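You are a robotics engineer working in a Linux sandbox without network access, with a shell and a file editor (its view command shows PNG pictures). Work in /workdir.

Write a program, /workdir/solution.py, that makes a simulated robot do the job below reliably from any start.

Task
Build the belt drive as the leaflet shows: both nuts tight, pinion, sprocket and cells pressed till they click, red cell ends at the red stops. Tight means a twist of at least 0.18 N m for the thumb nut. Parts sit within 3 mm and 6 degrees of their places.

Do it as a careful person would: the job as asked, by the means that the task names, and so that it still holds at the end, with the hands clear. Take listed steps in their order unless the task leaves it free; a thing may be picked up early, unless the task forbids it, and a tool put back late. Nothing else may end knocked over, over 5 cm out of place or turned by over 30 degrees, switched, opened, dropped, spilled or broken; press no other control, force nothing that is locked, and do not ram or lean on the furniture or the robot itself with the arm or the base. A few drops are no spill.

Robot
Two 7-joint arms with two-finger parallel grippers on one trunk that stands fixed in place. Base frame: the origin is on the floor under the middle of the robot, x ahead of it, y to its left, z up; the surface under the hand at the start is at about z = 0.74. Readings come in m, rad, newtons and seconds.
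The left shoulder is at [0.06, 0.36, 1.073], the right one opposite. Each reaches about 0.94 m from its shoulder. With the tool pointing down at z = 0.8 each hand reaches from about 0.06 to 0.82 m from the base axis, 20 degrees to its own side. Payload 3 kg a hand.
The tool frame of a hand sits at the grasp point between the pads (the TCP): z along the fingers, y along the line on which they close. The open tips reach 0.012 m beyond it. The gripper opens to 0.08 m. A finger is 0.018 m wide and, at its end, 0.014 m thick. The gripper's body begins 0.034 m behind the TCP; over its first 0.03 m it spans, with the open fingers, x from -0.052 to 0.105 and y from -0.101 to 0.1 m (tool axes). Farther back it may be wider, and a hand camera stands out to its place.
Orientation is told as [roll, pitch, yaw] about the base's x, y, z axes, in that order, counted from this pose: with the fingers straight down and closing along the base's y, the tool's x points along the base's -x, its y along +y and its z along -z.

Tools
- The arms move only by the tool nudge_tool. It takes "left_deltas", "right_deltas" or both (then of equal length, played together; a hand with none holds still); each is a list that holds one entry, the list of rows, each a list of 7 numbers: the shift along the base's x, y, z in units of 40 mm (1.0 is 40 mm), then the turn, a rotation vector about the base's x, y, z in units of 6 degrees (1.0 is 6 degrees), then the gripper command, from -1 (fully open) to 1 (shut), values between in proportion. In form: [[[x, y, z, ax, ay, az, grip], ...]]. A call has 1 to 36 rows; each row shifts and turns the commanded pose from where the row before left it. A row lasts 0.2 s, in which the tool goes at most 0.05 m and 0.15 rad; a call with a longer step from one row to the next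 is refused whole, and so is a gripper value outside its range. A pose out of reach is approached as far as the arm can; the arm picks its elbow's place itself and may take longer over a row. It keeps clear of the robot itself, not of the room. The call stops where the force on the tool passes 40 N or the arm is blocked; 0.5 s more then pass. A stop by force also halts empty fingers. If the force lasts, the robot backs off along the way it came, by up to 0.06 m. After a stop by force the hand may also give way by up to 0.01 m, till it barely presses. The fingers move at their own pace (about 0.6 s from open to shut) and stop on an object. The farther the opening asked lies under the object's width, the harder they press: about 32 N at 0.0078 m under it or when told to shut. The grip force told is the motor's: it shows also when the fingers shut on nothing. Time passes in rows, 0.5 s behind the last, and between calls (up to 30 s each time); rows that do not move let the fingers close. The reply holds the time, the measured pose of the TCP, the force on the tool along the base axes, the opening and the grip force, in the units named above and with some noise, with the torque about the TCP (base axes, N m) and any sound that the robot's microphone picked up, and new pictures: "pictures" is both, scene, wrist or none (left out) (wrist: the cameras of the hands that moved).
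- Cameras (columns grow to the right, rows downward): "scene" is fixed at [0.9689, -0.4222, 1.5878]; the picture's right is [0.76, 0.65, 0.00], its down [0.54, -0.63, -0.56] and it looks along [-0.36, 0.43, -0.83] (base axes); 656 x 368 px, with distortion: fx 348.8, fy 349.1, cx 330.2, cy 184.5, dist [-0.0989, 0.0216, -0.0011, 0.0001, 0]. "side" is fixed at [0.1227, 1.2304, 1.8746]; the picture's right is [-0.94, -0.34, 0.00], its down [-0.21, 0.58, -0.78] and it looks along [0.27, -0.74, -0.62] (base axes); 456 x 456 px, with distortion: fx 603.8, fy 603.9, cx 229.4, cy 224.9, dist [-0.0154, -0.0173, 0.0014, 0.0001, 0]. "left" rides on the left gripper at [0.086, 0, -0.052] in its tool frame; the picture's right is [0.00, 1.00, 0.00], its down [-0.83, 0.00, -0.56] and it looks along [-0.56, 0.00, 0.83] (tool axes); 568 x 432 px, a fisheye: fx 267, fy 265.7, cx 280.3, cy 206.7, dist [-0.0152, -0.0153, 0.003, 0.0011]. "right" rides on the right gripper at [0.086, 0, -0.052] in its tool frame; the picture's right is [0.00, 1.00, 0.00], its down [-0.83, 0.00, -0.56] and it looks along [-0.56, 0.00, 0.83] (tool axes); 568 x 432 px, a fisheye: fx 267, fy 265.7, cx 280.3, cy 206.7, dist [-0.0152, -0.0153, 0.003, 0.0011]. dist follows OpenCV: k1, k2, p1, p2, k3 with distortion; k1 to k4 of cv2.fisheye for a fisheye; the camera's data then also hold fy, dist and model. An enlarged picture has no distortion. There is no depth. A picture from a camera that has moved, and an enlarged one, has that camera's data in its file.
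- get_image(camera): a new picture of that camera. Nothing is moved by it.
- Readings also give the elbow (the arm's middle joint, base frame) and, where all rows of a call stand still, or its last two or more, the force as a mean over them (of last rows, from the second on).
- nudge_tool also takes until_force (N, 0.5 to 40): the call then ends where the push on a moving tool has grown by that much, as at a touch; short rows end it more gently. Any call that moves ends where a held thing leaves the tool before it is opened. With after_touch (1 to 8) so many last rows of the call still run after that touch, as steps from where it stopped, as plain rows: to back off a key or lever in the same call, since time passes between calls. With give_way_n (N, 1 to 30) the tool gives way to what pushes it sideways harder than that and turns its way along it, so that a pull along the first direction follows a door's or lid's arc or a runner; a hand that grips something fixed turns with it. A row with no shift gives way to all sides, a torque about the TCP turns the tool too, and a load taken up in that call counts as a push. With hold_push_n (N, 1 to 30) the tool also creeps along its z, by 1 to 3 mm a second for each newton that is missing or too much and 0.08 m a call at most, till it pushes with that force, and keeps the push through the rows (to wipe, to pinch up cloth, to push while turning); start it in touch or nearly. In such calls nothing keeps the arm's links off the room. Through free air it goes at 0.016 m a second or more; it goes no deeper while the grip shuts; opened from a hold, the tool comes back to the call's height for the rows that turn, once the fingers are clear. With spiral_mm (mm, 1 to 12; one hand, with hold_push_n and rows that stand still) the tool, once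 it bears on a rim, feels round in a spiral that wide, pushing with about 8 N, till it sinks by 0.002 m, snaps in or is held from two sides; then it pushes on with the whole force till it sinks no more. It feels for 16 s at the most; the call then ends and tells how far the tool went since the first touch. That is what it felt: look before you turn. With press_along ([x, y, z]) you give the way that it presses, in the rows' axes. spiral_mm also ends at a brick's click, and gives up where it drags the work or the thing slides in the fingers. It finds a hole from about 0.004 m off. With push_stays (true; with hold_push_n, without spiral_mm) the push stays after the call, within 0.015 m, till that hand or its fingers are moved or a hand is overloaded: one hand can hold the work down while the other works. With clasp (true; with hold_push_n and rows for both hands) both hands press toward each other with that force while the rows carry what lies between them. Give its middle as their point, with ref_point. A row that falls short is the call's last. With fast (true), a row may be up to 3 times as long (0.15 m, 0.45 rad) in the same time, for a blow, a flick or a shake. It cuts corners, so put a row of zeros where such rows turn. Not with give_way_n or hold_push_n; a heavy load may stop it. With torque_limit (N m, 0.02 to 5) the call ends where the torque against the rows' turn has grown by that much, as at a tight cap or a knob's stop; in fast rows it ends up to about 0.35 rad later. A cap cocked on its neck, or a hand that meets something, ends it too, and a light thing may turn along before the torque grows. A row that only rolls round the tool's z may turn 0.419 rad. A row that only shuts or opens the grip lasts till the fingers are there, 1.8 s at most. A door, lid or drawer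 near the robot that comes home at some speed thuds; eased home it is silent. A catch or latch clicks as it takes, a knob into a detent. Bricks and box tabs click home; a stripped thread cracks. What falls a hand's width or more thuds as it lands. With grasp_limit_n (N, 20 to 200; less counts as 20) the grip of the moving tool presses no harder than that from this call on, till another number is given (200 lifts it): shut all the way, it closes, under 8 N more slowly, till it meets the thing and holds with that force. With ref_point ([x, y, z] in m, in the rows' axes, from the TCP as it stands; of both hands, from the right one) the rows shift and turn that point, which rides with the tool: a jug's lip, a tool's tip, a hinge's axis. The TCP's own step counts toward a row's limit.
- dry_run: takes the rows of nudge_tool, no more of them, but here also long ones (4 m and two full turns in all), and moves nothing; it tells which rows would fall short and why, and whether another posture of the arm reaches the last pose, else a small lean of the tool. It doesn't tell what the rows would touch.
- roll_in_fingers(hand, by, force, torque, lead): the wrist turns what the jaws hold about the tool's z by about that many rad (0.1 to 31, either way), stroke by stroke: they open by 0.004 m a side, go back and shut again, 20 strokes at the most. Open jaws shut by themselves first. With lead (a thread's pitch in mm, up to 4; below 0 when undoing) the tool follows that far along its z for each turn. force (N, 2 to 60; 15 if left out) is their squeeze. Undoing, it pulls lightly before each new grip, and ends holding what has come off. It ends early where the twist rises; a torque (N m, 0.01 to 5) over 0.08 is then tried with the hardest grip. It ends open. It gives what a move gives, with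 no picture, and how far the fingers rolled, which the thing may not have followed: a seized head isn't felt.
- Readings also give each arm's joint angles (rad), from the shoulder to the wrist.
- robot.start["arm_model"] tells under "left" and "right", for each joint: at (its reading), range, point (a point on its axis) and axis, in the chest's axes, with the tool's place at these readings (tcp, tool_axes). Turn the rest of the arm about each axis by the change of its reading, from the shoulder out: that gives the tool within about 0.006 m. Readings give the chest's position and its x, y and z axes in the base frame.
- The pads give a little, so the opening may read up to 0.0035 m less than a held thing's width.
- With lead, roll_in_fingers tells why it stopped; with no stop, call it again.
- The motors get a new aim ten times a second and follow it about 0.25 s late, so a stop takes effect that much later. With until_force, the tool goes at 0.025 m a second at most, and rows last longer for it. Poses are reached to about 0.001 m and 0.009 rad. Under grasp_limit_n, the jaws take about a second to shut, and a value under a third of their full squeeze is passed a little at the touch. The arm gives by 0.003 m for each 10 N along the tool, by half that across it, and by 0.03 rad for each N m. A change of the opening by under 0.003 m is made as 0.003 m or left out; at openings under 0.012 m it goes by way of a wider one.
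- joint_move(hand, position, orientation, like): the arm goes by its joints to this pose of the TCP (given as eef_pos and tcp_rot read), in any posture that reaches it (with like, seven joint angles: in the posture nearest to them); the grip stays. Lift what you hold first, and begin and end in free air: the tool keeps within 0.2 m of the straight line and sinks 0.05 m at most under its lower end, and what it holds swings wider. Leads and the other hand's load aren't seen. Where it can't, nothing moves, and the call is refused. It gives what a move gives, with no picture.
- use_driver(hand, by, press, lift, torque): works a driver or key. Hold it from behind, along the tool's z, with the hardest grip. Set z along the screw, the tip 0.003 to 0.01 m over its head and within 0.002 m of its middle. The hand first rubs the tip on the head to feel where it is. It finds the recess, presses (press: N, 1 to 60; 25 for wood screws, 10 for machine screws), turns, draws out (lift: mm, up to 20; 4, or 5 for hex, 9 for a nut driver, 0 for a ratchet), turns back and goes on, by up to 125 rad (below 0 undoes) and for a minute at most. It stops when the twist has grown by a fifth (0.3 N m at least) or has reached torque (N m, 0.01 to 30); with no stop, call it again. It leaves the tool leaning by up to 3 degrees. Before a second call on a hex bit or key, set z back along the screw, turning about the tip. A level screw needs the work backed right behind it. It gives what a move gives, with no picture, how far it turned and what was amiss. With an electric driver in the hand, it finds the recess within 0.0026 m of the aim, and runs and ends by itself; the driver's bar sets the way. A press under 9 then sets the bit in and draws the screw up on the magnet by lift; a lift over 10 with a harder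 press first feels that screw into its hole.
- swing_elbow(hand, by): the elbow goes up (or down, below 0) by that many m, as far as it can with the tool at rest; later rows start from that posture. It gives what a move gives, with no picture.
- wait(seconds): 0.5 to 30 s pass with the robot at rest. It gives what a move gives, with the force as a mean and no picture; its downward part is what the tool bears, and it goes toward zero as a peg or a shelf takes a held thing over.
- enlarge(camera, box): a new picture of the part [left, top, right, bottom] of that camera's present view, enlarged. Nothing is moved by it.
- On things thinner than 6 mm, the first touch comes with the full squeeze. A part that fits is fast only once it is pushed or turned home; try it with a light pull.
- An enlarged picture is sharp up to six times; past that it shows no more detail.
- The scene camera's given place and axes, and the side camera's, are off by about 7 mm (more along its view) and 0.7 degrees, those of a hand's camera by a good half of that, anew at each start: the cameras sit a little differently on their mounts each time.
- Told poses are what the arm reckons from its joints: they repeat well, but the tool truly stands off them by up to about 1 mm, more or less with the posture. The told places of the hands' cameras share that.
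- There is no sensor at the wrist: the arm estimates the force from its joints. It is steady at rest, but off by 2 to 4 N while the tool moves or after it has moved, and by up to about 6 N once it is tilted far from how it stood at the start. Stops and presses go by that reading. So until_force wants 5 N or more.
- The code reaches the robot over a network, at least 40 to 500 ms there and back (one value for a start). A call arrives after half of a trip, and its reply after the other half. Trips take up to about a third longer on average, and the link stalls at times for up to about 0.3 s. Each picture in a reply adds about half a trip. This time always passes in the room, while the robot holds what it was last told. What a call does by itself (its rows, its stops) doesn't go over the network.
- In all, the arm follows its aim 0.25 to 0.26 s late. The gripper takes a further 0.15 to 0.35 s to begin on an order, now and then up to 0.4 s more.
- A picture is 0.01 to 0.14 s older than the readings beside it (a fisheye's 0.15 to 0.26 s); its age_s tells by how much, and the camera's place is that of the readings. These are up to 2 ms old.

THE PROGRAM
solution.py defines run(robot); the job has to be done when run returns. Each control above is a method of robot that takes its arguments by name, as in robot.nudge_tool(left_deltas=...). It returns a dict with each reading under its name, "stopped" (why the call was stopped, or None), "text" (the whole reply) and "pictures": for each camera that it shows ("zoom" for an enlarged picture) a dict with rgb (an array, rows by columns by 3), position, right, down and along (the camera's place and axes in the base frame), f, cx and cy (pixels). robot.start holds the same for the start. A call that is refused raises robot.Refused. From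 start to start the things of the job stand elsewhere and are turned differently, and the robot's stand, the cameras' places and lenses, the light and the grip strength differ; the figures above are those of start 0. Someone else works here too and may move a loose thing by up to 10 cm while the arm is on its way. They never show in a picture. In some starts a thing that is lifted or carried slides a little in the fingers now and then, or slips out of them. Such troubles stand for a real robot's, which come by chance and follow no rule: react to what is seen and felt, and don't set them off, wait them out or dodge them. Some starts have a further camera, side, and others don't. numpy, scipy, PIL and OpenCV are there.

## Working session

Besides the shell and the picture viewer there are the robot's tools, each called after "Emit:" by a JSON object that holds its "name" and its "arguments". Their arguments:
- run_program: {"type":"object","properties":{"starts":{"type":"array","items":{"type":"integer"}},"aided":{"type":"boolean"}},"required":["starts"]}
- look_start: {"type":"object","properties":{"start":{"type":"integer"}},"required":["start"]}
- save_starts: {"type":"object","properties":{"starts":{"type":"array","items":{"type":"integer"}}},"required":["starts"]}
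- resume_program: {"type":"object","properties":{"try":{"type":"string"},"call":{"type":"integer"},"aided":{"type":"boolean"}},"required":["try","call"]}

Start 0 reads:
time_s: 0.0
left_eef_pos: [0.5594, 0.2254, 1.0394]
left_tcp_rot: [0.0, 0.0, 0.0]
left_force: [0.0, 0.0, 0.0]
left_moment: [0.0, 0.0, 0.0]
left_width: 0.08
left_grasp_force: 0.1
left_joint angles: [0.183, -0.056, 0.079, 2.22, 0.005, 0.976, 0.26]
left_elbow: [0.1219, 0.3417, 1.3931]
right_eef_pos: [0.4666, -0.2296, 1.0887]
right_tcp_rot: [0.0, 0.0, 0.0]
right_force: [0.0, 0.0, 0.0]
right_moment: [0.0, 0.0, 0.0]
right_width: 0.08
right_grasp_force: 0.1
right_joint angles: [0.178, -0.384, 0.122, 2.423, 0.051, 1.1, 0.269]
right_elbow: [0.0169, -0.3581, 1.397]
chest position: [-0.0001, -0.0, 1.0729]
chest axes: [[1.0, 0.0, 0.0], [0.0, 1.0, 0.0], [0.0, 0.0, 1.0]]
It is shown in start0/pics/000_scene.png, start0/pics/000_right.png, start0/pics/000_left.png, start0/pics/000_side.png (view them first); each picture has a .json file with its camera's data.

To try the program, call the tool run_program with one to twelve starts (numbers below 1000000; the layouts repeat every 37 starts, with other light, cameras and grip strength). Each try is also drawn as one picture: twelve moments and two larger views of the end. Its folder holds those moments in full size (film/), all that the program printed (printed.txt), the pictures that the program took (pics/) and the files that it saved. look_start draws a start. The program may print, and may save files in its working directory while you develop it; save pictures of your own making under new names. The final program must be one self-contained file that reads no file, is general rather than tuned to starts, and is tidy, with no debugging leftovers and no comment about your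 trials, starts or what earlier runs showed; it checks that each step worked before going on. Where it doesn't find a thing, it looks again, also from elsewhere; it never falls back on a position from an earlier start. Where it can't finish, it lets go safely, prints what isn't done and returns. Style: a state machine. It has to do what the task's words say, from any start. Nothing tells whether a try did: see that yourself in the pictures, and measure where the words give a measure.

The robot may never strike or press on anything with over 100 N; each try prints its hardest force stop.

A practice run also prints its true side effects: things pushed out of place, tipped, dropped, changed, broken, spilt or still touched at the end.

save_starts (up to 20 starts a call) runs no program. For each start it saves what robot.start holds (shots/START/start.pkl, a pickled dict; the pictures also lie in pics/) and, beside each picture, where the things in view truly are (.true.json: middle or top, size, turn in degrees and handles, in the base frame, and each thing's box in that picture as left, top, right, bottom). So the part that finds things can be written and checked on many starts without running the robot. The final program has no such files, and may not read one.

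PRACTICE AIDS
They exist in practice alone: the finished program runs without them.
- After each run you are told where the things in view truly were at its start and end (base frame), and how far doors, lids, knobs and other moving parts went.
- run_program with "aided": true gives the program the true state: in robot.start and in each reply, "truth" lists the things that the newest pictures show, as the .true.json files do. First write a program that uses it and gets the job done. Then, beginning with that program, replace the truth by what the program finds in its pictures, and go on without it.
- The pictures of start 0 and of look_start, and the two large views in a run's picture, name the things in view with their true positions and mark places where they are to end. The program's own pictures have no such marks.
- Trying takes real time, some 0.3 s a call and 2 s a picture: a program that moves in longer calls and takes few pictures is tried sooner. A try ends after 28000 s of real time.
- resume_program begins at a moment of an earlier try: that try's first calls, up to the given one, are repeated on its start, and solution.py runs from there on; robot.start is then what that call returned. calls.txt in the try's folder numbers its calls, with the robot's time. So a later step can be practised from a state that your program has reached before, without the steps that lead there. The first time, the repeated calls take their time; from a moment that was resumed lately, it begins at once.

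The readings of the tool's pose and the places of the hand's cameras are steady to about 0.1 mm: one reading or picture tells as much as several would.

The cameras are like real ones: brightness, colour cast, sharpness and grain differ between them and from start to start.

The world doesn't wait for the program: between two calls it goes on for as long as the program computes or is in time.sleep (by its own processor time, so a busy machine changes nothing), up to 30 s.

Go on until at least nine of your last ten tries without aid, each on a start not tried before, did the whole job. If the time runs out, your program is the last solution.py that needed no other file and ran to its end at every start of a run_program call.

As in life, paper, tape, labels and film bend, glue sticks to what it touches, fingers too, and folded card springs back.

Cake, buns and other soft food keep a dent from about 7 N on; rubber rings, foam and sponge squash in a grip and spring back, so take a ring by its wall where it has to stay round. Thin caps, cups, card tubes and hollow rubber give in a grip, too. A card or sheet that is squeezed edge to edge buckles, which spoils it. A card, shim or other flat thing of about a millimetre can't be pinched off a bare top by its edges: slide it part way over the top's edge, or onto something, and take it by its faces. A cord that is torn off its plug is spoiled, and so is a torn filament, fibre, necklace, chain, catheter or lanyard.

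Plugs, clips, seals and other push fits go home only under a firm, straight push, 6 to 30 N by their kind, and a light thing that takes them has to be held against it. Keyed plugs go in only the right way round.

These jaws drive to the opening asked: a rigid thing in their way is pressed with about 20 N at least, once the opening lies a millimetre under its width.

```bash
cd /workdir && ls -laR . | head -60 && nproc && free -g && python3 -c "import cv2, numpy, scipy; print(cv2.__version__, numpy.__version__, scipy.__version__)"; python3 --version; pip list 2>/dev/null | head -80
```

```text
.:
total 16
drwxr-xr-x  4 agent agent 4096 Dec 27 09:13 .
drwxr-xr-x 22 root  root  4096 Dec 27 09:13 ..
drwxr-xr-x  2 agent agent 4096 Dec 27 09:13 pics
drwxr-xr-x  3 agent agent 4096 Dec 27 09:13 start0

./pics:
total 8
drwxr-xr-x 2 agent agent 4096 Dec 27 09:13 .
drwxr-xr-x 4 agent agent 4096 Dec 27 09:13 ..

./start0:
total 12
drwxr-xr-x 3 agent agent 4096 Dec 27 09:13 .
drwxr-xr-x 4 agent agent 4096 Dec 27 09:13 ..
drwxr-xr-x 2 agent agent 4096 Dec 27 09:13 pics

./start0/pics:
total 1336
drwxr-xr-x 2 agent agent   4096 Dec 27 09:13 .
drwxr-xr-x 3 agent agent   4096 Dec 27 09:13 ..
-rw-r--r-- 1 agent agent    272 Jan  1  1970 000_left.json
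-rw-r--r-- 1 agent agent 304320 Jan  1  1970 000_left.png
-rw-r--r-- 1 agent agent    273 Jan  1  1970 000_right.json
-rw-r--r-- 1 agent agent 346080 Jan  1  1970 000_right.png
-rw-r--r-- 1 agent agent    277 Jan  1  1970 000_scene.json
-rw-r--r-- 1 agent agent 359413 Jan  1  1970 000_scene.png
-rw-r--r-- 1 agent agent    278 Jan  1  1970 000_side.json
-rw-r--r-- 1 agent agent 324351 Jan  1  1970 000_side.png
2
               total        used        free      shared  buff/cache   available
Mem:               3           0           3           0           0           3
Swap:              0           0           0
4.12.0 2.3.5 1.16.1
Python 3.13.15
```

View /workdir/start0/pics/000_scene.png

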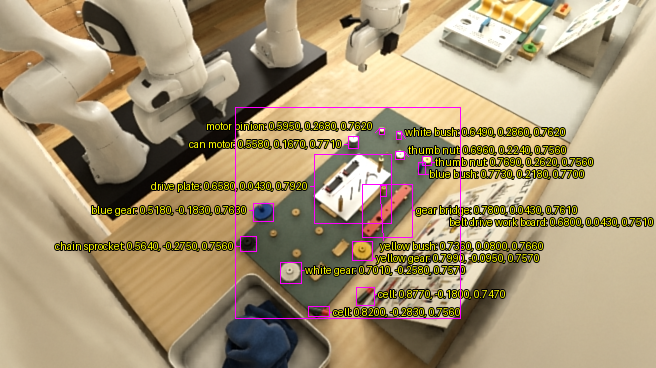

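View /workdir/start0/pics/000_right.png

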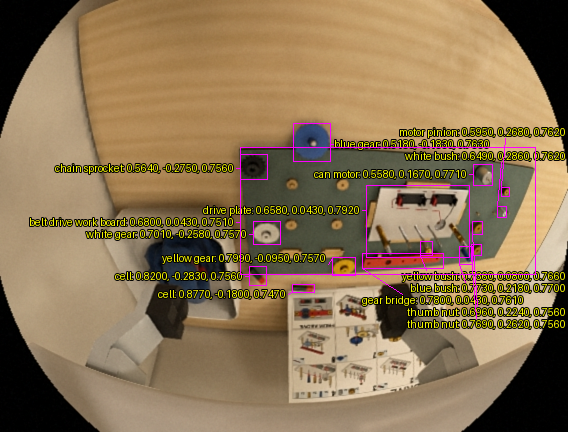

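View /workdir/start0/pics/000_left.png

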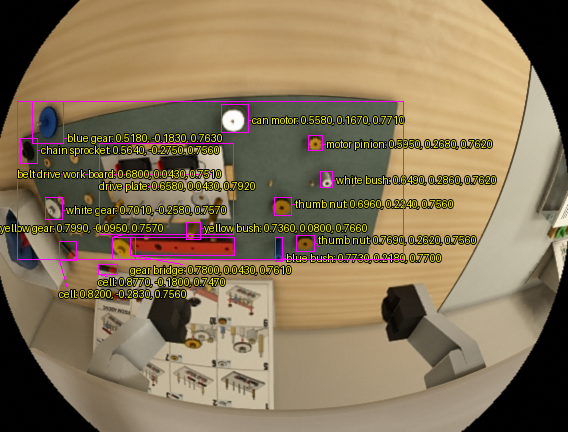

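View /workdir/start0/pics/000_side.png

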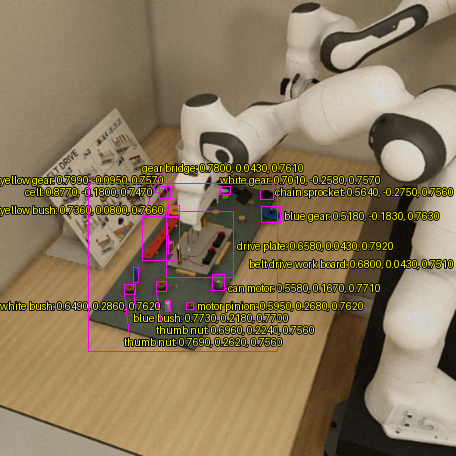

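Emit:
{"name": "save_starts", "arguments": {"starts": [0,1,2,3,4,5,6,7,8,9,10,11,12,13,14,15,16,17,18,19]}}

```text
shots/0: start.pkl, pics/000_scene.true.json, pics/000_right.true.json, pics/000_left.true.json, pics/000_side.true.json
shots/1: start.pkl, pics/000_scene.true.json, pics/000_right.true.json, pics/000_left.true.json, pics/000_side.true.json
shots/2: start.pkl, pics/000_scene.true.json, pics/000_right.true.json, pics/000_left.true.json, pics/000_side.true.json
shots/3: start.pkl, pics/000_scene.true.json, pics/000_right.true.json, pics/000_left.true.json, pics/000_side.true.json
shots/4: start.pkl, pics/000_scene.true.json, pics/000_right.true.json, pics/000_left.true.json, pics/000_side.true.json
shots/5: start.pkl, pics/000_scene.true.json, pics/000_right.true.json, pics/000_left.true.json, pics/000_side.true.json
shots/6: start.pkl, pics/000_scene.true.json, pics/000_right.true.json, pics/000_left.true.json, pics/000_side.true.json
shots/7: start.pkl, pics/000_scene.true.json, pics/000_right.true.json, pics/000_left.true.json, pics/000_side.true.json
shots/8: start.pkl, pics/000_scene.true.json, pics/000_right.true.json, pics/000_left.true.json, pics/000_side.true.json
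shots/9: start.pkl, pics/000_scene.true.json, pics/000_right.true.json, pics/000_left.true.json, pics/000_side.true.json
shots/10: start.pkl, pics/000_scene.true.json, pics/000_right.true.json, pics/000_left.true.json, pics/000_side.true.json
shots/11: start.pkl, pics/000_scene.true.json, pics/000_right.true.json, pics/000_left.true.json, pics/000_side.true.json
shots/12: start.pkl, pics/000_scene.true.json, pics/000_right.true.json, pics/000_left.true.json, pics/000_side.true.json
shots/13: start.pkl, pics/000_scene.true.json, pics/000_right.true.json, pics/000_left.true.json, pics/000_side.true.json
shots/14: start.pkl, pics/000_scene.true.json, pics/000_right.true.json, pics/000_left.true.json, pics/000_side.true.json
shots/15: start.pkl, pics/000_scene.true.json, pics/000_right.true.json, pics/000_left.true.json, pics/000_side.true.json
shots/16: start.pkl, pics/000_scene.true.json, pics/000_right.true.json, pics/000_left.true.json, pics/000_side.true.json
shots/17: start.pkl, pics/000_scene.true.json, pics/000_right.true.json, pics/000_left.true.json, pics/000_side.true.json
shots/18: start.pkl, pics/000_scene.true.json, pics/000_right.true.json, pics/000_left.true.json, pics/000_side.true.json
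shots/19: start.pkl, pics/000_scene.true.json, pics/000_right.true.json, pics/000_left.true.json, pics/000_side.true.json
```

```bash
cd /workdir && cat start0/pics/*.json; ls -R | head -60
```

```text
{"position": [0.4727, 0.2263, 1.0905], "right": [-0.0019, 1.0, -0.0005], "down": [0.8261, 0.0018, 0.5636], "along": [0.5636, 0.0006, -0.8261], "f": 267.0, "cx": 280.3, "cy": 206.7, "fy": 265.7, "dist": [-0.0152, -0.0153, 0.003, 0.0011], "model": "fisheye", "age_s": 0.174}{"position": [0.3808, -0.2294, 1.1413], "right": [-0.0016, 1.0, -0.0004], "down": [0.8263, 0.0016, 0.5633], "along": [0.5633, 0.0007, -0.8263], "f": 267.0, "cx": 280.3, "cy": 206.7, "fy": 265.7, "dist": [-0.0152, -0.0153, 0.003, 0.0011], "model": "fisheye", "age_s": 0.177}{"position": [0.9689, -0.4222, 1.5878], "right": [0.7621, 0.6475, 0.0], "down": [0.5373, -0.6325, -0.5579], "along": [-0.3612, 0.4252, -0.8299], "f": 348.8, "cx": 330.2, "cy": 184.5, "fy": 349.1, "dist": [-0.0989, 0.0216, -0.0011, 0.0001, 0], "model": "radial", "age_s": 0.095}{"position": [0.1227, 1.2304, 1.8746], "right": [-0.9386, -0.3449, 0.0], "down": [-0.2137, 0.5816, -0.7849], "along": [0.2707, -0.7367, -0.6197], "f": 603.8, "cx": 229.4, "cy": 224.9, "fy": 603.9, "dist": [-0.0154, -0.0173, 0.0014, 0.0001, 0], "model": "radial", "age_s": 0.042}.:
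pics
shots
start0

./pics:

./shots:
0
1
10
11
12
13
14
15
16
17
18
19
2
3
4
5
6
7
8
9

./shots/0:
pics
start.pkl

./shots/0/pics:
000_left.json
000_left.png
000_left.true.json
000_right.json
000_right.png
000_right.true.json
000_scene.json
000_scene.png
000_scene.true.json
000_side.json
000_side.png
000_side.true.json

./shots/1:
pics
start.pkl

./shots/1/pics:
000_left.json
000_left.png
000_left.true.json
000_right.json
000_right.png
000_right.true.json
000_scene.json
000_scene.png
```

```bash
cd /workdir && cat shots/0/pics/000_scene.true.json; echo; python3 -c "
import pickle
d=pickle.load(open('shots/0/start.pkl','rb'))
for k,v in d.items():
    if k=='pictures':
        for c,p in v.items(): print(c,{a:(b.shape if a=='rgb' else b) for a,b in p.items()})
    else: print(k,':',v)
"
```

```text
{"time_s": 0.0, "things": [{"name": "can motor", "centre": [0.558, 0.167, 0.771], "size": [0.028, 0.028, 0.044], "yaw": 162.0, "tilt": 0, "foot_top_z": [0.749, 0.793], "box": [348, 136, 358, 148]}, {"name": "white bush", "centre": [0.649, 0.286, 0.762], "size": [0.012, 0.011, 0.026], "yaw": 85.0, "tilt": 0, "foot_top_z": [0.749, 0.775], "box": [396, 131, 401, 139]}, {"name": "white gear", "centre": [0.701, -0.258, 0.757], "size": [0.047, 0.047, 0.016], "yaw": -87.0, "tilt": 0, "foot_top_z": [0.749, 0.765], "box": [280, 262, 301, 283]}, {"name": "yellow bush", "centre": [0.736, 0.08, 0.766], "size": [0.012, 0.011, 0.034], "yaw": -179.0, "tilt": 0, "foot_top_z": [0.749, 0.783], "box": [380, 185, 386, 196]}, {"name": "yellow gear", "centre": [0.799, -0.095, 0.757], "size": [0.047, 0.047, 0.016], "yaw": -116.0, "tilt": 0, "foot_top_z": [0.749, 0.765], "box": [352, 241, 372, 260]}, {"name": "blue bush", "centre": [0.773, 0.218, 0.77], "size": [0.012, 0.011, 0.042], "yaw": -54.0, "tilt":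 0, "foot_top_z": [0.749, 0.791], "box": [418, 162, 425, 174]}, {"name": "blue gear", "centre": [0.518, -0.183, 0.763], "size": [0.055, 0.055, 0.034], "yaw": -2.0, "tilt": 13, "foot_top_z": [0.74, 0.785], "box": [253, 203, 273, 221]}, {"name": "gear bridge", "centre": [0.78, 0.043, 0.761], "size": [0.198, 0.026, 0.005], "yaw": -90.0, "tilt": 0, "foot_top_z": [0.759, 0.764], "box": [362, 184, 412, 237]}, {"name": "motor pinion", "centre": [0.595, 0.268, 0.762], "size": [0.015, 0.015, 0.01], "yaw": -90.0, "tilt": 0, "foot_top_z": [0.757, 0.767], "box": [379, 128, 384, 134]}, {"name": "thumb nut", "centre": [0.696, 0.224, 0.756], "size": [0.025, 0.025, 0.015], "yaw": -13.0, "tilt": 0, "foot_top_z": [0.749, 0.764], "box": [395, 151, 404, 159]}, {"name": "thumb nut", "centre": [0.769, 0.262, 0.756], "size": [0.025, 0.025, 0.015], "yaw": 117.0, "tilt": 0, "foot_top_z": [0.749, 0.764], "box": [422, 156, 431, 165]}, {"name": "chain sprocket", "centre": [0.564, -0.275, 0.756], "size": [0.036, 0.036, 0.015], "yaw": -89.0, "tilt": 0, "foot_top_z": [0.749, 0.764], "box": [240, 236, 256, 251]}, {"name": "cell", "centre": [0.877, -0.18, 0.747], "size": [0.05, 0.014, 0.014], "yaw": 83.0, "tilt": 45, "foot_top_z": [0.737, 0.757], "box": [356, 287, 374, 305]}, {"name": "cell", "centre": [0.82, -0.283, 0.756], "size": [0.05, 0.014, 0.014], "yaw": 29.0, "tilt": 0, "foot_top_z": [0.749, 0.763], "box": [308, 306, 329, 316]}, {"name": "drive plate", "centre": [0.658, 0.043, 0.792], "size": [0.204, 0.12, 0.086], "yaw": -90.0, "tilt": 0, "foot_top_z": [0.749, 0.835], "box": [314, 154, 391, 223]}, {"name": "belt drive work board", "centre": [0.68, 0.043, 0.751], "size": [0.68, 0.29, 0.022], "yaw": -90.0, "tilt": 0, "foot_top_z": [0.74, 0.762], "box": [235, 107, 460, 318]}]}
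stopped : None
text : time_s: 0.0
left_eef_pos: [0.5594, 0.2254, 1.0394]
left_tcp_rot: [0.0, 0.0, 0.0]
left_force: [0.0, 0.0, 0.0]
left_moment: [0.0, 0.0, 0.0]
left_width: 0.08
left_grasp_force: 0.1
left_joint angles: [0.183, -0.056, 0.079, 2.22, 0.005, 0.976, 0.26]
left_elbow: [0.1219, 0.3417, 1.3931]
right_eef_pos: [0.4666, -0.2296, 1.0887]
right_tcp_rot: [0.0, 0.0, 0.0]
right_force: [0.0, 0.0, 0.0]
right_moment: [0.0, 0.0, 0.0]
right_width: 0.08
right_grasp_force: 0.1
right_joint angles: [0.178, -0.384, 0.122, 2.423, 0.051, 1.1, 0.269]
right_elbow: [0.0169, -0.3581, 1.397]
chest position: [-0.0001, -0.0, 1.0729]
chest axes: [[1.0, 0.0, 0.0], [0.0, 1.0, 0.0], [0.0, 0.0, 1.0]]
time_s : 0.0
left_eef_pos : [0.5594, 0.2254, 1.0394]
left_tcp_rot : [0.0, 0.0, 0.0]
left_force : [0.0, 0.0, 0.0]
left_moment : [0.0, 0.0, 0.0]
left_width : 0.08
left_grasp_force : 0.1
left_joint angles : [0.183, -0.056, 0.079, 2.22, 0.005, 0.976, 0.26]
left_elbow : [0.1219, 0.3417, 1.3931]
right_eef_pos : [0.4666, -0.2296, 1.0887]
right_tcp_rot : [0.0, 0.0, 0.0]
right_force : [0.0, 0.0, 0.0]
right_moment : [0.0, 0.0, 0.0]
right_width : 0.08
right_grasp_force : 0.1
right_joint angles : [0.178, -0.384, 0.122, 2.423, 0.051, 1.1, 0.269]
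right_elbow : [0.0169, -0.3581, 1.397]
chest position : [-0.0001, -0.0, 1.0729]
chest axes : [[1.0, 0.0, 0.0], [0.0, 1.0, 0.0], [0.0, 0.0, 1.0]]
scene {'position': array([ 0.9689, -0.4222,  1.5878]), 'right': array([0.7621, 0.6475, 0.    ]), 'down': array([ 0.5373, -0.6325, -0.5579]), 'along': array([-0.3612,  0.4252, -0.8299]), 'f': 348.8, 'cx': 330.2, 'cy': 184.5, 'fy': 349.1, 'dist': array([-0.0989,  0.0216, -0.0011,  0.0001,  0.    ]), 'model': 'radial', 'age_s': 0.095, 'rgb': (368, 656, 3)}
right {'position': array([ 0.3808, -0.2294,  1.1413]), 'right': array([-1.6e-03,  1.0e+00, -4.0e-04]), 'down': array([0.8263, 0.0016, 0.5633]), 'along': array([ 5.633e-01,  7.000e-04, -8.263e-01]), 'f': 267.0, 'cx': 280.3, 'cy': 206.7, 'fy': 265.7, 'dist': array([-0.0152, -0.0153,  0.003 ,  0.0011]), 'model': 'fisheye', 'age_s': 0.177, 'rgb': (432, 568, 3)}
left {'position': array([0.4727, 0.2263, 1.0905]), 'right': array([-1.9e-03,  1.0e+00, -5.0e-04]), 'down': array([0.8261, 0.0018, 0.5636]), 'along': array([ 5.636e-01,  6.000e-04, -8.261e-01]), 'f': 267.0, 'cx': 280.3, 'cy': 206.7, 'fy': 265.7, 'dist': array([-0.0152, -0.0153,  0.003 ,  0.0011]), 'model': 'fisheye', 'age_s': 0.174, 'rgb': (432, 568, 3)}
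side {'position': array([0.1227, 1.2304, 1.8746]), 'right': array([-0.9386, -0.3449,  0.    ]), 'down': array([-0.2137,  0.5816, -0.7849]), 'along': array([ 0.2707, -0.7367, -0.6197]), 'f': 603.8, 'cx': 229.4, 'cy': 224.9, 'fy': 603.9, 'dist': array([-0.0154, -0.0173,  0.0014,  0.0001,  0.    ]), 'model': 'radial', 'age_s': 0.042, 'rgb': (456, 456, 3)}
arm_model : {'left': {'at': [0.18326, -0.05515, 0.07906, 2.22023, 0.00541, 0.97634, 0.25918], 'range': [[-2.86234, 2.86234], [-1.72788, 1.72788], [-2.86234, 2.86234], [0.10472, 3.03687], [-2.86234, 2.86234], [-0.57596, 3.12414], [-3.64774, 2.07694]], 'point': [[0.06, 0.36, 0.0], [0.06, 0.36, 0.0], [0.0428, 0.3632, 0.3155], [0.1224, 0.3418, 0.3201], [0.4744, 0.248, 0.1734], [0.4744, 0.248, 0.1734], [0.5595, 0.2254, 0.0664]], 'axis': [[0.0, 0.0, -1.0], [0.1822, 0.9833, 0.0], [0.0543, -0.0101, -0.9985], [0.2592, 0.9658, 0.0044], [-0.8008, 0.2124, 0.56], [0.2564, 0.9666, -0.0001], [-0.0001, 0.0001, 1.0]], 'slides': [False, False, False, False, False, False, False], 'tcp': [0.5595, 0.2254, -0.0336], 'tool_axes': [[-1.0, 0.0, -0.0001], [0.0, 1.0, -0.0001], [0.0001, -0.0001, -1.0]]}, 'right': {'at': [0.17767, -0.38327, 0.12235, 2.42322, 0.05114, 1.09956, 0.26808], 'range': [[-2.86234, 2.86234], [-1.72788, 1.72788], [-2.86234, 2.86234], [0.10472, 3.03687], [-2.86234, 2.86234], [-0.57596, 3.12414], [-3.64774, 2.07694]], 'point': [[0.06, -0.36, 0.0], [0.06, -0.36, 0.0], [-0.0563, -0.3809, 0.2931], [0.0166, -0.3575, 0.3237], [0.3815, -0.253, 0.2228], [0.3815, -0.253, 0.2228], [0.4664, -0.2297, 0.1158]], 'axis': [[0.0, 0.0, 1.0], [-0.1768, 0.9842, 0.0], [-0.3681, -0.0661, 0.9274], [-0.2869, 0.9569, -0.0457], [0.8592, 0.236, -0.454], [-0.2649, 0.9643, -0.0001], [-0.0001, -0.0001, -1.0]], 'slides': [False, False, False, False, False, False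, False], 'tcp': [0.4664, -0.2297, 0.0158], 'tool_axes': [[-1.0, 0.0001, 0.0001], [0.0001, 1.0, -0.0001], [-0.0001, -0.0001, -1.0]]}}
```

Emit:
{"name": "save_starts", "arguments": {"starts": [20,21,22,23,24,25,26,27,28,29,30,31,32,33,34,35,36]}}

```text
shots/20: start.pkl, pics/000_scene.true.json, pics/000_right.true.json, pics/000_left.true.json, pics/000_side.true.json
shots/21: start.pkl, pics/000_scene.true.json, pics/000_right.true.json, pics/000_left.true.json, pics/000_side.true.json
shots/22: start.pkl, pics/000_scene.true.json, pics/000_right.true.json, pics/000_left.true.json, pics/000_side.true.json
shots/23: start.pkl, pics/000_scene.true.json, pics/000_right.true.json, pics/000_left.true.json, pics/000_side.true.json
shots/24: start.pkl, pics/000_scene.true.json, pics/000_right.true.json, pics/000_left.true.json, pics/000_side.true.json
shots/25: start.pkl, pics/000_scene.true.json, pics/000_right.true.json, pics/000_left.true.json, pics/000_side.true.json
shots/26: start.pkl, pics/000_scene.true.json, pics/000_right.true.json, pics/000_left.true.json, pics/000_side.true.json
shots/27: start.pkl, pics/000_scene.true.json, pics/000_right.true.json, pics/000_left.true.json, pics/000_side.true.json
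shots/28: start.pkl, pics/000_scene.true.json, pics/000_right.true.json, pics/000_left.true.json, pics/000_side.true.json
shots/29: start.pkl, pics/000_scene.true.json, pics/000_right.true.json, pics/000_left.true.json, pics/000_side.true.json
shots/30: start.pkl, pics/000_scene.true.json, pics/000_right.true.json, pics/000_left.true.json, pics/000_side.true.json
shots/31: start.pkl, pics/000_scene.true.json, pics/000_right.true.json, pics/000_left.true.json, pics/000_side.true.json
shots/32: start.pkl, pics/000_scene.true.json, pics/000_right.true.json, pics/000_left.true.json, pics/000_side.true.json
shots/33: start.pkl, pics/000_scene.true.json, pics/000_right.true.json, pics/000_left.true.json, pics/000_side.true.json
shots/34: start.pkl, pics/000_scene.true.json, pics/000_right.true.json, pics/000_left.true.json, pics/000_side.true.json
shots/35: start.pkl, pics/000_scene.true.json, pics/000_right.true.json, pics/000_left.true.json, pics/000_side.true.json
shots/36: start.pkl, pics/000_scene.true.json, pics/000_right.true.json, pics/000_left.true.json, pics/000_side.true.json
```

```bash
cd /workdir && cat > /tmp/l.py <<'E'
import json,glob
for s in range(37):
    T={}
    names=set()
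    for f in glob.glob(f'shots/{s}/pics/*.true.json'):
        for t in json.load(open(f))['things']:
            T[(t['name'],tuple(t['centre']))]=t
    print('---',s,len(T))
    if s<8:
      for k,t in sorted(T.items()):
        print('  ',t['name'],t['centre'],t['size'],t['yaw'],t['tilt'],t['foot_top_z'], {a:b for a,b in t.items() if a not in('name','centre','size','yaw','tilt','foot_top_z','box')} or '')
E
python3 /tmp/l.py
```

```text
--- 0 16
   belt drive work board [0.68, 0.043, 0.751] [0.68, 0.29, 0.022] -90.0 0 [0.74, 0.762] 
   blue bush [0.773, 0.218, 0.77] [0.012, 0.011, 0.042] -54.0 0 [0.749, 0.791] 
   blue gear [0.518, -0.183, 0.763] [0.055, 0.055, 0.034] -2.0 13 [0.74, 0.785] 
   can motor [0.558, 0.167, 0.771] [0.028, 0.028, 0.044] 162.0 0 [0.749, 0.793] 
   cell [0.82, -0.283, 0.756] [0.05, 0.014, 0.014] 29.0 0 [0.749, 0.763] 
   cell [0.877, -0.18, 0.747] [0.05, 0.014, 0.014] 83.0 45 [0.737, 0.757] 
   chain sprocket [0.564, -0.275, 0.756] [0.036, 0.036, 0.015] -89.0 0 [0.749, 0.764] 
   drive plate [0.658, 0.043, 0.792] [0.204, 0.12, 0.086] -90.0 0 [0.749, 0.835] 
   gear bridge [0.78, 0.043, 0.761] [0.198, 0.026, 0.005] -90.0 0 [0.759, 0.764] 
   motor pinion [0.595, 0.268, 0.762] [0.015, 0.015, 0.01] -90.0 0 [0.757, 0.767] 
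   thumb nut [0.696, 0.224, 0.756] [0.025, 0.025, 0.015] -13.0 0 [0.749, 0.764] 
   thumb nut [0.769, 0.262, 0.756] [0.025, 0.025, 0.015] 117.0 0 [0.749, 0.764] 
   white bush [0.649, 0.286, 0.762] [0.012, 0.011, 0.026] 85.0 0 [0.749, 0.775] 
   white gear [0.701, -0.258, 0.757] [0.047, 0.047, 0.016] -87.0 0 [0.749, 0.765] 
   yellow bush [0.736, 0.08, 0.766] [0.012, 0.011, 0.034] -179.0 0 [0.749, 0.783] 
   yellow gear [0.799, -0.095, 0.757] [0.047, 0.047, 0.016] -116.0 0 [0.749, 0.765] 
--- 1 16
   blue bush [0.806, 0.27, 0.77] [0.012, 0.011, 0.042] 100.0 0 [0.749, 0.791] 
   blue gear [0.559, -0.124, 0.77] [0.055, 0.055, 0.034] -117.0 9 [0.748, 0.792] Traceback (most recent call last):
  File "/tmp/l.py", line 11, in <module>
    print('  ',t['name'],t['centre'],t['size'],t['yaw'],t['tilt'],t['foot_top_z'], {a:b for a,b in t.items() if a not in('name','centre','size','yaw','tilt','foot_top_z','box')} or '')
                                     ~^^^^^^^^
KeyError: 'size'
```

Emit:
{"name": "look_start", "arguments": {"start": 1}}

```text
time_s: 0.0
left_eef_pos: [0.5052, 0.2408, 1.0913]
left_tcp_rot: [0.0, 0.0, 0.0]
left_force: [0.0, 0.0, 0.0]
left_moment: [0.0, 0.0, 0.0]
left_width: 0.08
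left_grasp_force: 0.0
left_joint angles: [0.103, -0.278, 0.148, 2.318, 0.045, 1.1, 0.225]
left_elbow: [0.05, 0.349, 1.3991]
right_eef_pos: [0.6332, -0.2612, 1.0555]
right_tcp_rot: [0.0, 0.0, 0.0]
right_force: [0.0, 0.0, 0.0]
right_moment: [0.0, 0.0, 0.0]
right_width: 0.08
right_grasp_force: 0.0
right_joint angles: [0.094, 0.115, 0.079, 1.965, -0.01, 1.061, 0.178]
right_elbow: [0.1771, -0.3419, 1.3768]
chest position: [-0.0002, 0.0, 1.073]
chest axes: [[1.0, 0.0, 0.0], [0.0, 1.0, 0.0], [0.0, 0.0, 1.0]]
pictures: runs/003_start1/pics/000_scene.png, runs/003_start1/pics/000_right.png, runs/003_start1/pics/000_left.png, runs/003_start1/pics/000_side.png
```

```bash
cd /workdir && cat > /tmp/l.py <<'E'
import json,glob
for s in range(37):
    T={}
    names=set()
    for f in glob.glob(f'shots/{s}/pics/*.true.json'):
        for t in json.load(open(f))['things']:
            T[(t['name'],tuple(t.get('centre',[])))]=t
    print('---',s,len(T))
    if s<7:
      for k,t in sorted(T.items()):
        print('  ',*[v for a,v in t.items() if a!='box'])
E
python3 /tmp/l.py
```

```text
--- 0 16
   belt drive work board [0.68, 0.043, 0.751] [0.68, 0.29, 0.022] -90.0 0 [0.74, 0.762]
   blue bush [0.773, 0.218, 0.77] [0.012, 0.011, 0.042] -54.0 0 [0.749, 0.791]
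   blue gear [0.518, -0.183, 0.763] [0.055, 0.055, 0.034] -2.0 13 [0.74, 0.785]
   can motor [0.558, 0.167, 0.771] [0.028, 0.028, 0.044] 162.0 0 [0.749, 0.793]
   cell [0.82, -0.283, 0.756] [0.05, 0.014, 0.014] 29.0 0 [0.749, 0.763]
   cell [0.877, -0.18, 0.747] [0.05, 0.014, 0.014] 83.0 45 [0.737, 0.757]
   chain sprocket [0.564, -0.275, 0.756] [0.036, 0.036, 0.015] -89.0 0 [0.749, 0.764]
   drive plate [0.658, 0.043, 0.792] [0.204, 0.12, 0.086] -90.0 0 [0.749, 0.835]
   gear bridge [0.78, 0.043, 0.761] [0.198, 0.026, 0.005] -90.0 0 [0.759, 0.764]
   motor pinion [0.595, 0.268, 0.762] [0.015, 0.015, 0.01] -90.0 0 [0.757, 0.767]
   thumb nut [0.696, 0.224, 0.756] [0.025, 0.025, 0.015] -13.0 0 [0.749, 0.764]
   thumb nut [0.769, 0.262, 0.756] [0.025, 0.025, 0.015] 117.0 0 [0.749, 0.764]
   white bush [0.649, 0.286, 0.762] [0.012, 0.011, 0.026] 85.0 0 [0.749, 0.775]
   white gear [0.701, -0.258, 0.757] [0.047, 0.047, 0.016] -87.0 0 [0.749, 0.765]
   yellow bush [0.736, 0.08, 0.766] [0.012, 0.011, 0.034] -179.0 0 [0.749, 0.783]
   yellow gear [0.799, -0.095, 0.757] [0.047, 0.047, 0.016] -116.0 0 [0.749, 0.765]
--- 1 16
   blue bush [0.806, 0.27, 0.77] [0.012, 0.011, 0.042] 100.0 0 [0.749, 0.791]
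   blue gear [0.559, -0.124, 0.77] [0.055, 0.055, 0.034] -117.0 9 [0.748, 0.792]
   blue t-shirt [0.782, -0.437, 0.775] [[0.681, -0.388, 0.748], [0.833, -0.556, 0.754], [0.882, -0.483, 0.746], [0.712, -0.341, 0.751]] 0.853 [[0.705, -0.444, 0.745], [0.777, -0.435, 0.745], [0.833, -0.538, 0.745], [0.728, -0.362, 0.745]] 0.2 [0.868, -0.461, 0.749]
   can motor [0.446, 0.143, 0.762] [0.028, 0.028, 0.044] 44.0 0 [0.74, 0.784]
   cell [0.791, -0.294, 0.756] [0.05, 0.014, 0.014] 154.0 0 [0.749, 0.763]
   cell [0.862, -0.146, 0.747] [0.05, 0.014, 0.014] -83.0 136 [0.737, 0.757]
   chain sprocket [0.579, -0.265, 0.756] [0.036, 0.036, 0.015] 81.0 0 [0.749, 0.764]
   gear bridge [0.78, 0.043, 0.761] [0.198, 0.026, 0.005] -90.0 0 [0.759, 0.764]
   laundry basket [0.78, -0.45, 0.78] [0.25, 0.26, 0.08] -90.0 0 [0.74, 0.82]
   motor pinion [0.595, 0.268, 0.762] [0.015, 0.015, 0.01] -90.0 0 [0.757, 0.767]
   thumb nut [0.708, 0.264, 0.756] [0.025, 0.025, 0.015] -76.0 0 [0.749, 0.764]
   thumb nut [0.838, 0.212, 0.747] [0.025, 0.025, 0.015] 156.0 0 [0.74, 0.755]
   white bush [0.69, 0.374, 0.762] [0.012, 0.011, 0.026] -77.0 0 [0.749, 0.775]
   white gear [0.697, -0.25, 0.757] [0.047, 0.047, 0.016] 51.0 0 [0.749, 0.765]
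   yellow bush [0.842, 0.122, 0.757] [0.012, 0.011, 0.034] -149.0 0 [0.74, 0.774]
   yellow gear [0.651, -0.11, 0.757] [0.047, 0.047, 0.016] 47.0 0 [0.749, 0.765]
--- 2 16
   belt drive work board [0.68, -0.007, 0.751] [0.68, 0.29, 0.022] -90.0 0 [0.74, 0.762]
   blue bush [0.772, 0.218, 0.77] [0.012, 0.011, 0.042] -110.0 0 [0.749, 0.791]
   blue gear [0.622, -0.241, 0.77] [0.055, 0.055, 0.034] 38.0 9 [0.749, 0.792]
   can motor [0.453, 0.095, 0.762] [0.028, 0.028, 0.044] 47.0 0 [0.74, 0.784]
   cell [0.719, -0.267, 0.756] [0.05, 0.014, 0.014] 57.0 0 [0.749, 0.763]
   cell [0.72, -0.153, 0.756] [0.05, 0.014, 0.014] 90.0 0 [0.749, 0.763]
   chain sprocket [0.545, -0.346, 0.756] [0.036, 0.036, 0.015] -169.0 0 [0.749, 0.764]
   drive plate [0.658, -0.007, 0.792] [0.204, 0.12, 0.086] -90.0 0 [0.749, 0.835]
   gear bridge [0.78, -0.007, 0.761] [0.198, 0.026, 0.005] -90.0 0 [0.759, 0.764]
   motor pinion [0.595, 0.218, 0.762] [0.015, 0.015, 0.01] -90.0 0 [0.757, 0.767]
   thumb nut [0.669, 0.171, 0.756] [0.025, 0.025, 0.015] -83.0 0 [0.749, 0.764]
   thumb nut [0.822, 0.19, 0.756] [0.025, 0.025, 0.015] 87.0 0 [0.749, 0.764]
   white bush [0.727, 0.301, 0.762] [0.012, 0.011, 0.026] 155.0 0 [0.749, 0.775]
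   white gear [0.514, -0.23, 0.753] [0.047, 0.047, 0.016] 7.0 12 [0.739, 0.766]
   yellow bush [0.742, 0.074, 0.766] [0.012, 0.011, 0.034] 50.0 0 [0.749, 0.783]
   yellow gear [0.819, -0.186, 0.757] [0.047, 0.047, 0.016] 119.0 0 [0.749, 0.765]
--- 3 16
   belt drive work board [0.68, -0.007, 0.751] [0.68, 0.29, 0.022] -90.0 0 [0.74, 0.762]
   blue bush [0.783, 0.186, 0.77] [0.012, 0.011, 0.042] 51.0 0 [0.749, 0.791]
   blue gear [0.555, -0.225, 0.766] [0.055, 0.055, 0.034] 76.0 0 [0.749, 0.783]
   can motor [0.482, -0.075, 0.762] [0.028, 0.028, 0.044] 168.0 0 [0.74, 0.784]
   cell [0.714, -0.331, 0.756] [0.05, 0.014, 0.014] -68.0 0 [0.749, 0.763]
   cell [0.831, -0.217, 0.754] [0.05, 0.014, 0.014] 180.0 19 [0.74, 0.769]
   chain sprocket [0.557, -0.318, 0.756] [0.036, 0.036, 0.015] -68.0 0 [0.749, 0.764]
   drive plate [0.658, -0.007, 0.792] [0.204, 0.12, 0.086] -90.0 0 [0.749, 0.835]
   gear bridge [0.78, -0.007, 0.761] [0.198, 0.026, 0.005] -90.0 0 [0.759, 0.764]
   motor pinion [0.595, 0.218, 0.762] [0.015, 0.015, 0.01] -90.0 0 [0.757, 0.767]
   thumb nut [0.689, 0.203, 0.756] [0.025, 0.025, 0.015] 139.0 0 [0.749, 0.764]
   thumb nut [0.824, 0.161, 0.756] [0.025, 0.025, 0.015] 22.0 0 [0.749, 0.764]
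   white bush [0.771, 0.277, 0.762] [0.012, 0.011, 0.026] -173.0 0 [0.749, 0.775]
   white gear [0.83, -0.274, 0.756] [0.047, 0.047, 0.016] -12.0 21 [0.738, 0.773]
   yellow bush [0.815, 0.027, 0.766] [0.012, 0.011, 0.034] -33.0 0 [0.749, 0.783]
   yellow gear [0.696, -0.212, 0.757] [0.047, 0.047, 0.016] 25.0 0 [0.749, 0.765]
--- 4 16
   belt drive work board [0.68, 0.043, 0.751] [0.68, 0.29, 0.022] -90.0 0 [0.74, 0.762]
   blue bush [0.843, 0.149, 0.761] [0.012, 0.011, 0.042] -51.0 0 [0.74, 0.782]
   blue gear [0.539, -0.117, 0.766] [0.055, 0.055, 0.034] 90.0 0 [0.749, 0.783]
   can motor [0.561, 0.094, 0.771] [0.028, 0.028, 0.044] -48.0 0 [0.749, 0.793]
   cell [0.699, -0.113, 0.756] [0.05, 0.014, 0.014] -59.0 0 [0.749, 0.763]
   cell [0.758, -0.287, 0.756] [0.05, 0.014, 0.014] -174.0 0 [0.749, 0.763]
   chain sprocket [0.569, -0.223, 0.756] [0.036, 0.036, 0.015] -173.0 0 [0.749, 0.764]
   drive plate [0.658, 0.043, 0.792] [0.204, 0.12, 0.086] -90.0 0 [0.749, 0.835]
   gear bridge [0.78, 0.043, 0.761] [0.198, 0.026, 0.005] -90.0 0 [0.759, 0.764]
   motor pinion [0.595, 0.268, 0.762] [0.015, 0.015, 0.01] -90.0 0 [0.757, 0.767]
   thumb nut [0.742, 0.251, 0.756] [0.025, 0.025, 0.015] 178.0 0 [0.749, 0.764]
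   thumb nut [0.819, 0.209, 0.756] [0.025, 0.025, 0.015] 177.0 0 [0.749, 0.764]
   white bush [0.703, 0.312, 0.762] [0.012, 0.011, 0.026] 151.0 0 [0.749, 0.775]
   white gear [0.831, -0.225, 0.755] [0.047, 0.047, 0.016] 129.0 20 [0.737, 0.774]
   yellow bush [0.745, 0.157, 0.766] [0.012, 0.011, 0.034] -8.0 0 [0.749, 0.783]
   yellow gear [0.816, -0.106, 0.757] [0.047, 0.047, 0.016] 103.0 0 [0.749, 0.765]
--- 5 16
   blue bush [0.662, 0.247, 0.77] [0.012, 0.011, 0.042] -90.0 0 [0.749, 0.791]
   blue gear [0.512, -0.105, 0.762] [0.055, 0.055, 0.034] 125.0 11 [0.738, 0.786]
   blue t-shirt [0.782, -0.437, 0.775] [[0.681, -0.388, 0.748], [0.833, -0.556, 0.754], [0.882, -0.483, 0.746], [0.712, -0.341, 0.751]] 0.853 [[0.705, -0.444, 0.745], [0.777, -0.435, 0.745], [0.833, -0.538, 0.745], [0.728, -0.362, 0.745]] 0.2 [0.868, -0.461, 0.749]
   can motor [0.494, 0.112, 0.762] [0.028, 0.028, 0.044] 142.0 0 [0.74, 0.784]
   cell [0.714, -0.188, 0.756] [0.05, 0.014, 0.014] 126.0 0 [0.749, 0.763]
   cell [0.848, -0.174, 0.747] [0.05, 0.014, 0.014] -136.0 23 [0.738, 0.756]
   chain sprocket [0.595, -0.212, 0.764] [0.036, 0.036, 0.015] -90.0 0 [0.757, 0.772]
   drive plate [0.658, 0.043, 0.792] [0.204, 0.12, 0.086] -90.0 0 [0.749, 0.835]
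   gear bridge [0.78, 0.043, 0.761] [0.198, 0.026, 0.005] -90.0 0 [0.759, 0.764]
   motor pinion [0.595, 0.268, 0.762] [0.015, 0.015, 0.01] -90.0 0 [0.757, 0.767]
   thumb nut [0.833, 0.26, 0.751] [0.025, 0.025, 0.015] 75.0 55 [0.734, 0.768]
   thumb nut [0.834, 0.149, 0.752] [0.025, 0.025, 0.015] 99.0 54 [0.733, 0.77]
   white bush [0.516, 0.329, 0.753] [0.012, 0.011, 0.026] 104.0 0 [0.74, 0.766]
   white gear [0.671, -0.271, 0.757] [0.047, 0.047, 0.016] 59.0 0 [0.749, 0.765]
   yellow bush [0.741, 0.175, 0.766] [0.012, 0.011, 0.034] -178.0 0 [0.749, 0.783]
   yellow gear [0.671, -0.099, 0.761] [0.047, 0.047, 0.016] -5.0 11 [0.748, 0.775]
--- 6 16
   belt drive work board [0.68, -0.007, 0.751] [0.68, 0.29, 0.022] -90.0 0 [0.74, 0.762]
   blue bush [0.692, 0.134, 0.77] [0.012, 0.011, 0.042] 36.0 0 [0.749, 0.791]
   blue gear [0.595, -0.177, 0.774] [0.055, 0.055, 0.034] -90.0 0 [0.757, 0.791]
   can motor [0.516, 0.16, 0.762] [0.028, 0.028, 0.044] -88.0 0 [0.74, 0.784]
   cell [0.691, -0.226, 0.756] [0.05, 0.014, 0.014] 5.0 0 [0.749, 0.763]
   cell [0.725, -0.305, 0.756] [0.05, 0.014, 0.014] -90.0 0 [0.749, 0.763]
   chain sprocket [0.526, -0.269, 0.754] [0.036, 0.036, 0.015] -24.0 22 [0.738, 0.769]
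   drive plate [0.658, -0.007, 0.792] [0.204, 0.12, 0.086] -90.0 0 [0.749, 0.835]
   gear bridge [0.78, -0.007, 0.761] [0.198, 0.026, 0.005] -90.0 0 [0.759, 0.764]
   motor pinion [0.595, 0.218, 0.762] [0.015, 0.015, 0.01] -90.0 0 [0.757, 0.767]
   thumb nut [0.702, 0.176, 0.756] [0.025, 0.025, 0.015] 102.0 0 [0.749, 0.764]
   thumb nut [0.805, 0.194, 0.756] [0.025, 0.025, 0.015] -64.0 0 [0.749, 0.764]
   white bush [0.577, 0.349, 0.753] [0.012, 0.011, 0.026] -41.0 0 [0.74, 0.766]
   white gear [0.803, -0.248, 0.757] [0.047, 0.047, 0.016] -100.0 0 [0.749, 0.765]
   yellow bush [0.823, -0.01, 0.766] [0.012, 0.011, 0.034] -102.0 0 [0.749, 0.783]
   yellow gear [0.68, -0.177, 0.765] [0.047, 0.047, 0.016] -90.0 0 [0.757, 0.773]
--- 7 16
--- 8 16
--- 9 16
--- 10 16
--- 11 16
--- 12 16
--- 13 16
--- 14 16
--- 15 16
--- 16 16
--- 17 16
--- 18 16
--- 19 16
--- 20 16
--- 21 16
--- 22 16
--- 23 16
--- 24 16
--- 25 16
--- 26 16
--- 27 16
--- 28 16
--- 29 16
--- 30 16
--- 31 16
--- 32 16
--- 33 16
--- 34 16
--- 35 16
--- 36 16
```

View /workdir/runs/003_start1/pics/000_scene.png

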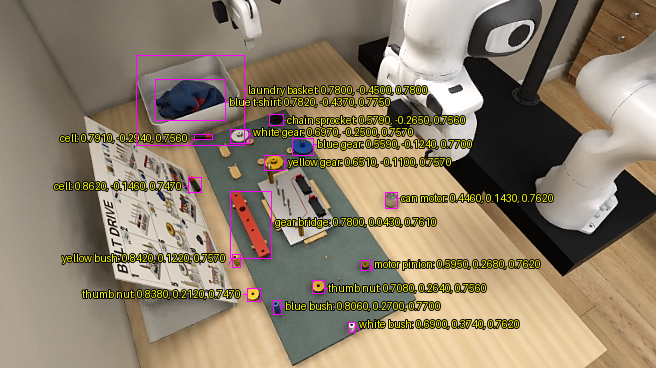

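```bash
cd /workdir && cat > solution.py <<'E'
import numpy as np, cv2, pickle
from scipy.spatial.transform import Rotation as Rot
def save(name,p):
    cv2.imwrite(name+'.png',p['rgb'][:,:,::-1])
    pickle.dump(p,open(name+'.pkl','wb'))
def go(robot,st,hand,pos,rpy=(0,0,0),pics='none'):
    p0=np.array(st[hand+'_eef_pos']); R0=Rot.from_euler('xyz',st[hand+'_tcp_rot'])
    R1=Rot.from_euler('xyz',rpy)
    d=np.array(pos)-p0; rv=(R1*R0.inv()).as_rotvec()
    n=int(max(1,np.ceil(np.linalg.norm(d)/0.04),np.ceil(np.linalg.norm(rv)/0.12)))
    rows=[list(d/n/0.04)+list(rv/n/np.radians(6))+[-1]]*n
    r=robot.nudge_tool(**{hand+'_deltas':[rows]},pictures=pics)
    print(r['text'])
    return r
def run(robot):
    st=robot.start
    print([k for k in dir(robot) if not k.startswith('_')])
    print(st.get('truth'))
    st=go(robot,st,'right',[0.45,-0.35,1.1])
    st=go(robot,st,'left',[0.74,-0.05,1.0],(0,-0.35,0),'wrist')
    save('a',st['pictures']['left'])
    for i,b in enumerate([[130,60,430,288],[130,100,280,214],[280,100,430,214],[130,200,280,314],[280,200,430,314]]):
        r=robot.enlarge(camera='left',box=b); print(r['text']); save('z%d'%i,r['pictures']['zoom'])
    st=go(robot,st,'left',[0.68,0.04,0.95],(0,0,0),'wrist')
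    save('b',st['pictures']['left'])
    r=robot.enlarge(camera='left',box=[150,60,420,270]); save('zb',r['pictures']['zoom'])
E
```

```text
(no output)
```

Emit:
{"name": "run_program", "arguments": {"starts": [0], "aided": true}}

```text
start 0: the program ran to its end; ended at 10 s after 9 calls; force stops 0; side effects: none; picture: runs/004_start0/film.png
truly, at the start (base frame, m): can motor middle [0.558, 0.167, 0.771], turned 162.0 degrees; white bush middle [0.649, 0.286, 0.762], turned 85.0 degrees; white gear middle [0.701, -0.258, 0.757], turned -87.0 degrees; yellow bush middle [0.736, 0.08, 0.766], turned -179.0 degrees; yellow gear middle [0.799, -0.095, 0.757], turned -116.0 degrees; blue bush middle [0.773, 0.218, 0.77], turned -54.0 degrees; blue gear middle [0.518, -0.183, 0.763], turned -2.0 degrees; gear bridge middle [0.78, 0.043, 0.761], turned -90.0 degrees; motor pinion middle [0.595, 0.268, 0.762], turned -90.0 degrees; thumb nut middle [0.696, 0.224, 0.756], turned -13.0 degrees; thumb nut middle [0.769, 0.262, 0.756], turned 117.0 degrees; chain sprocket middle [0.564, -0.275, 0.756], turned -89.0 degrees; cell middle [0.877, -0.18, 0.747], turned 83.0 degrees; cell middle [0.82, -0.283, 0.756], turned 29.0 degrees; drive plate middle [0.658, 0.043, 0.792], turned -90.0 degrees; belt drive work board middle [0.68, 0.043, 0.751], turned -90.0 degrees
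truly, at the end (base frame, m): can motor middle [0.558, 0.167, 0.771], turned 162.0 degrees; white bush middle [0.649, 0.286, 0.762], turned 85.0 degrees; white gear middle [0.701, -0.258, 0.757], turned -87.0 degrees; yellow bush middle [0.736, 0.08, 0.766], turned -179.0 degrees; yellow gear middle [0.799, -0.095, 0.757], turned -116.0 degrees; blue bush middle [0.773, 0.218, 0.77], turned -54.0 degrees; blue gear middle [0.518, -0.183, 0.763], turned -2.0 degrees; gear bridge middle [0.78, 0.043, 0.761], turned -90.0 degrees; motor pinion middle [0.595, 0.268, 0.762], turned -90.0 degrees; thumb nut middle [0.696, 0.224, 0.756], turned -13.0 degrees; thumb nut middle [0.769, 0.262, 0.756], turned 117.0 degrees; chain sprocket middle [0.564, -0.275, 0.756], turned -89.0 degrees; cell middle [0.877, -0.18, 0.747], turned 83.0 degrees; cell middle [0.82, -0.283, 0.756], turned 29.0 degrees; drive plate middle [0.658, 0.043, 0.792], turned -90.0 degrees; belt drive work board middle [0.68, 0.043, 0.751], turned -90.0 degrees
ime_s: 1.5
left_eef_pos: [0.5594, 0.2254, 1.0394]
left_tcp_rot: [0.0, 0.0, 0.0]
left_force: [-1.1, 0.3, 2.1]
left_moment: [-0.02, -0.07, 0.05]
left_width: 0.08
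left_grasp_force: 0.1
left_joint angles: [0.183, -0.056, 0.079, 2.22, 0.005, 0.976, 0.26]
left_elbow: [0.1219, 0.3417, 1.3931]
right_eef_pos: [0.4489, -0.35, 1.1]
right_tcp_rot: [0.004, 0.0, 0.0]
right_force: [-0.5, 1.3, 0.4]
right_moment: [-0.2, 0.09, 0.22]
right_width: 0.08
right_grasp_force: 0.1
right_joint angles: [0.075, -0.513, -0.045, 2.505, -0.021, 1.148, 0.044]
right_elbow: [-0.0231, -0.3701, 1.3892]
right joints allow a turn about the tool's z of: [2.967, -4.712]
chest position: [-0.0001, 0.0001, 1.0729]
chest axes: [[1.0, 0.0, 0.0], [0.0, 1.0, -0.0001], [0.0, 0.0001, 1.0]]
time_s: 4.9
left_eef_pos: [0.741, -0.0493, 0.9998]
left_tcp_rot: [0.0, -0.351, -0.004]
left_force: [-0.9, -0.6, 0.5]
left_moment: [0.05, 0.11, -0.06]
left_width: 0.08
left_grasp_force: 0.2
left_joint angles: [0.499, 0.709, 0.101, 1.3, -0.333, 0.859, 0.747]
left_elbow: [0.2909, 0.224, 1.2591]
right_eef_pos: [0.4493, -0.3498, 1.0998]
right_tcp_rot: [0.0, 0.0, 0.0]
right_force: [-0.5, 1.0, 0.1]
right_moment: [-0.07, -0.1, 0.15]
right_width: 0.08
right_grasp_force: 0.0
right_joint angles: [0.075, -0.511, -0.044, 2.505, -0.023, 1.148, 0.045]
right_elbow: [-0.0218, -0.37, 1.3891]
left joints allow a turn about the tool's z of: [4.538, -1.745]
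chest position: [-0.0001, -0.0, 1.0729]
chest axes: [[1.0, 0.0, 0.0], [0.0, 1.0, 0.0], [0.0, 0.0, 1.0]]
1.45 times; it has an f, cx and cy of its own
3.11 times; it has an f, cx and cy of its own
3.12 times; it has an f, cx and cy of its own
3.11 times; it has an f, cx and cy of its own
3.12 times; it has an f, cx and cy of its own
time_s: 8.9
left_eef_pos: [0.6798, 0.0407, 0.9504]
left_tcp_rot: [-0.003, -0.003, 0.002]
left_force: [-0.4, -1.5, 0.4]
left_moment: [0.22, 0.07, -0.11]
left_width: 0.08
left_grasp_force: 0.0
left_joint angles: [0.319, 0.579, 0.192, 1.567, -0.122, 1.002, 0.548]
left_elbow: [0.2842, 0.2701, 1.2928]
right_eef_pos: [0.4493, -0.3495, 1.0998]
right_tcp_rot: [0.0, 0.0, 0.0]
right_force: [-0.4, 1.0, 0.7]
right_moment: [-0.05, 0.02, 0.19]
right_width: 0.08
right_grasp_force: 0.2
right_joint angles: [0.075, -0.511, -0.044, 2.505, -0.023, 1.148, 0.045]
right_elbow: [-0.0218, -0.37, 1.3891]
left joints allow a turn about the tool's z of: [4.538, -1.745]
chest position: [-0.0001, 0.0001, 1.0729]
chest axes: [[1.0, 0.0001, 0.0], [-0.0001, 1.0, -0.0001], [0.0, 0.0001, 1.0]]
```

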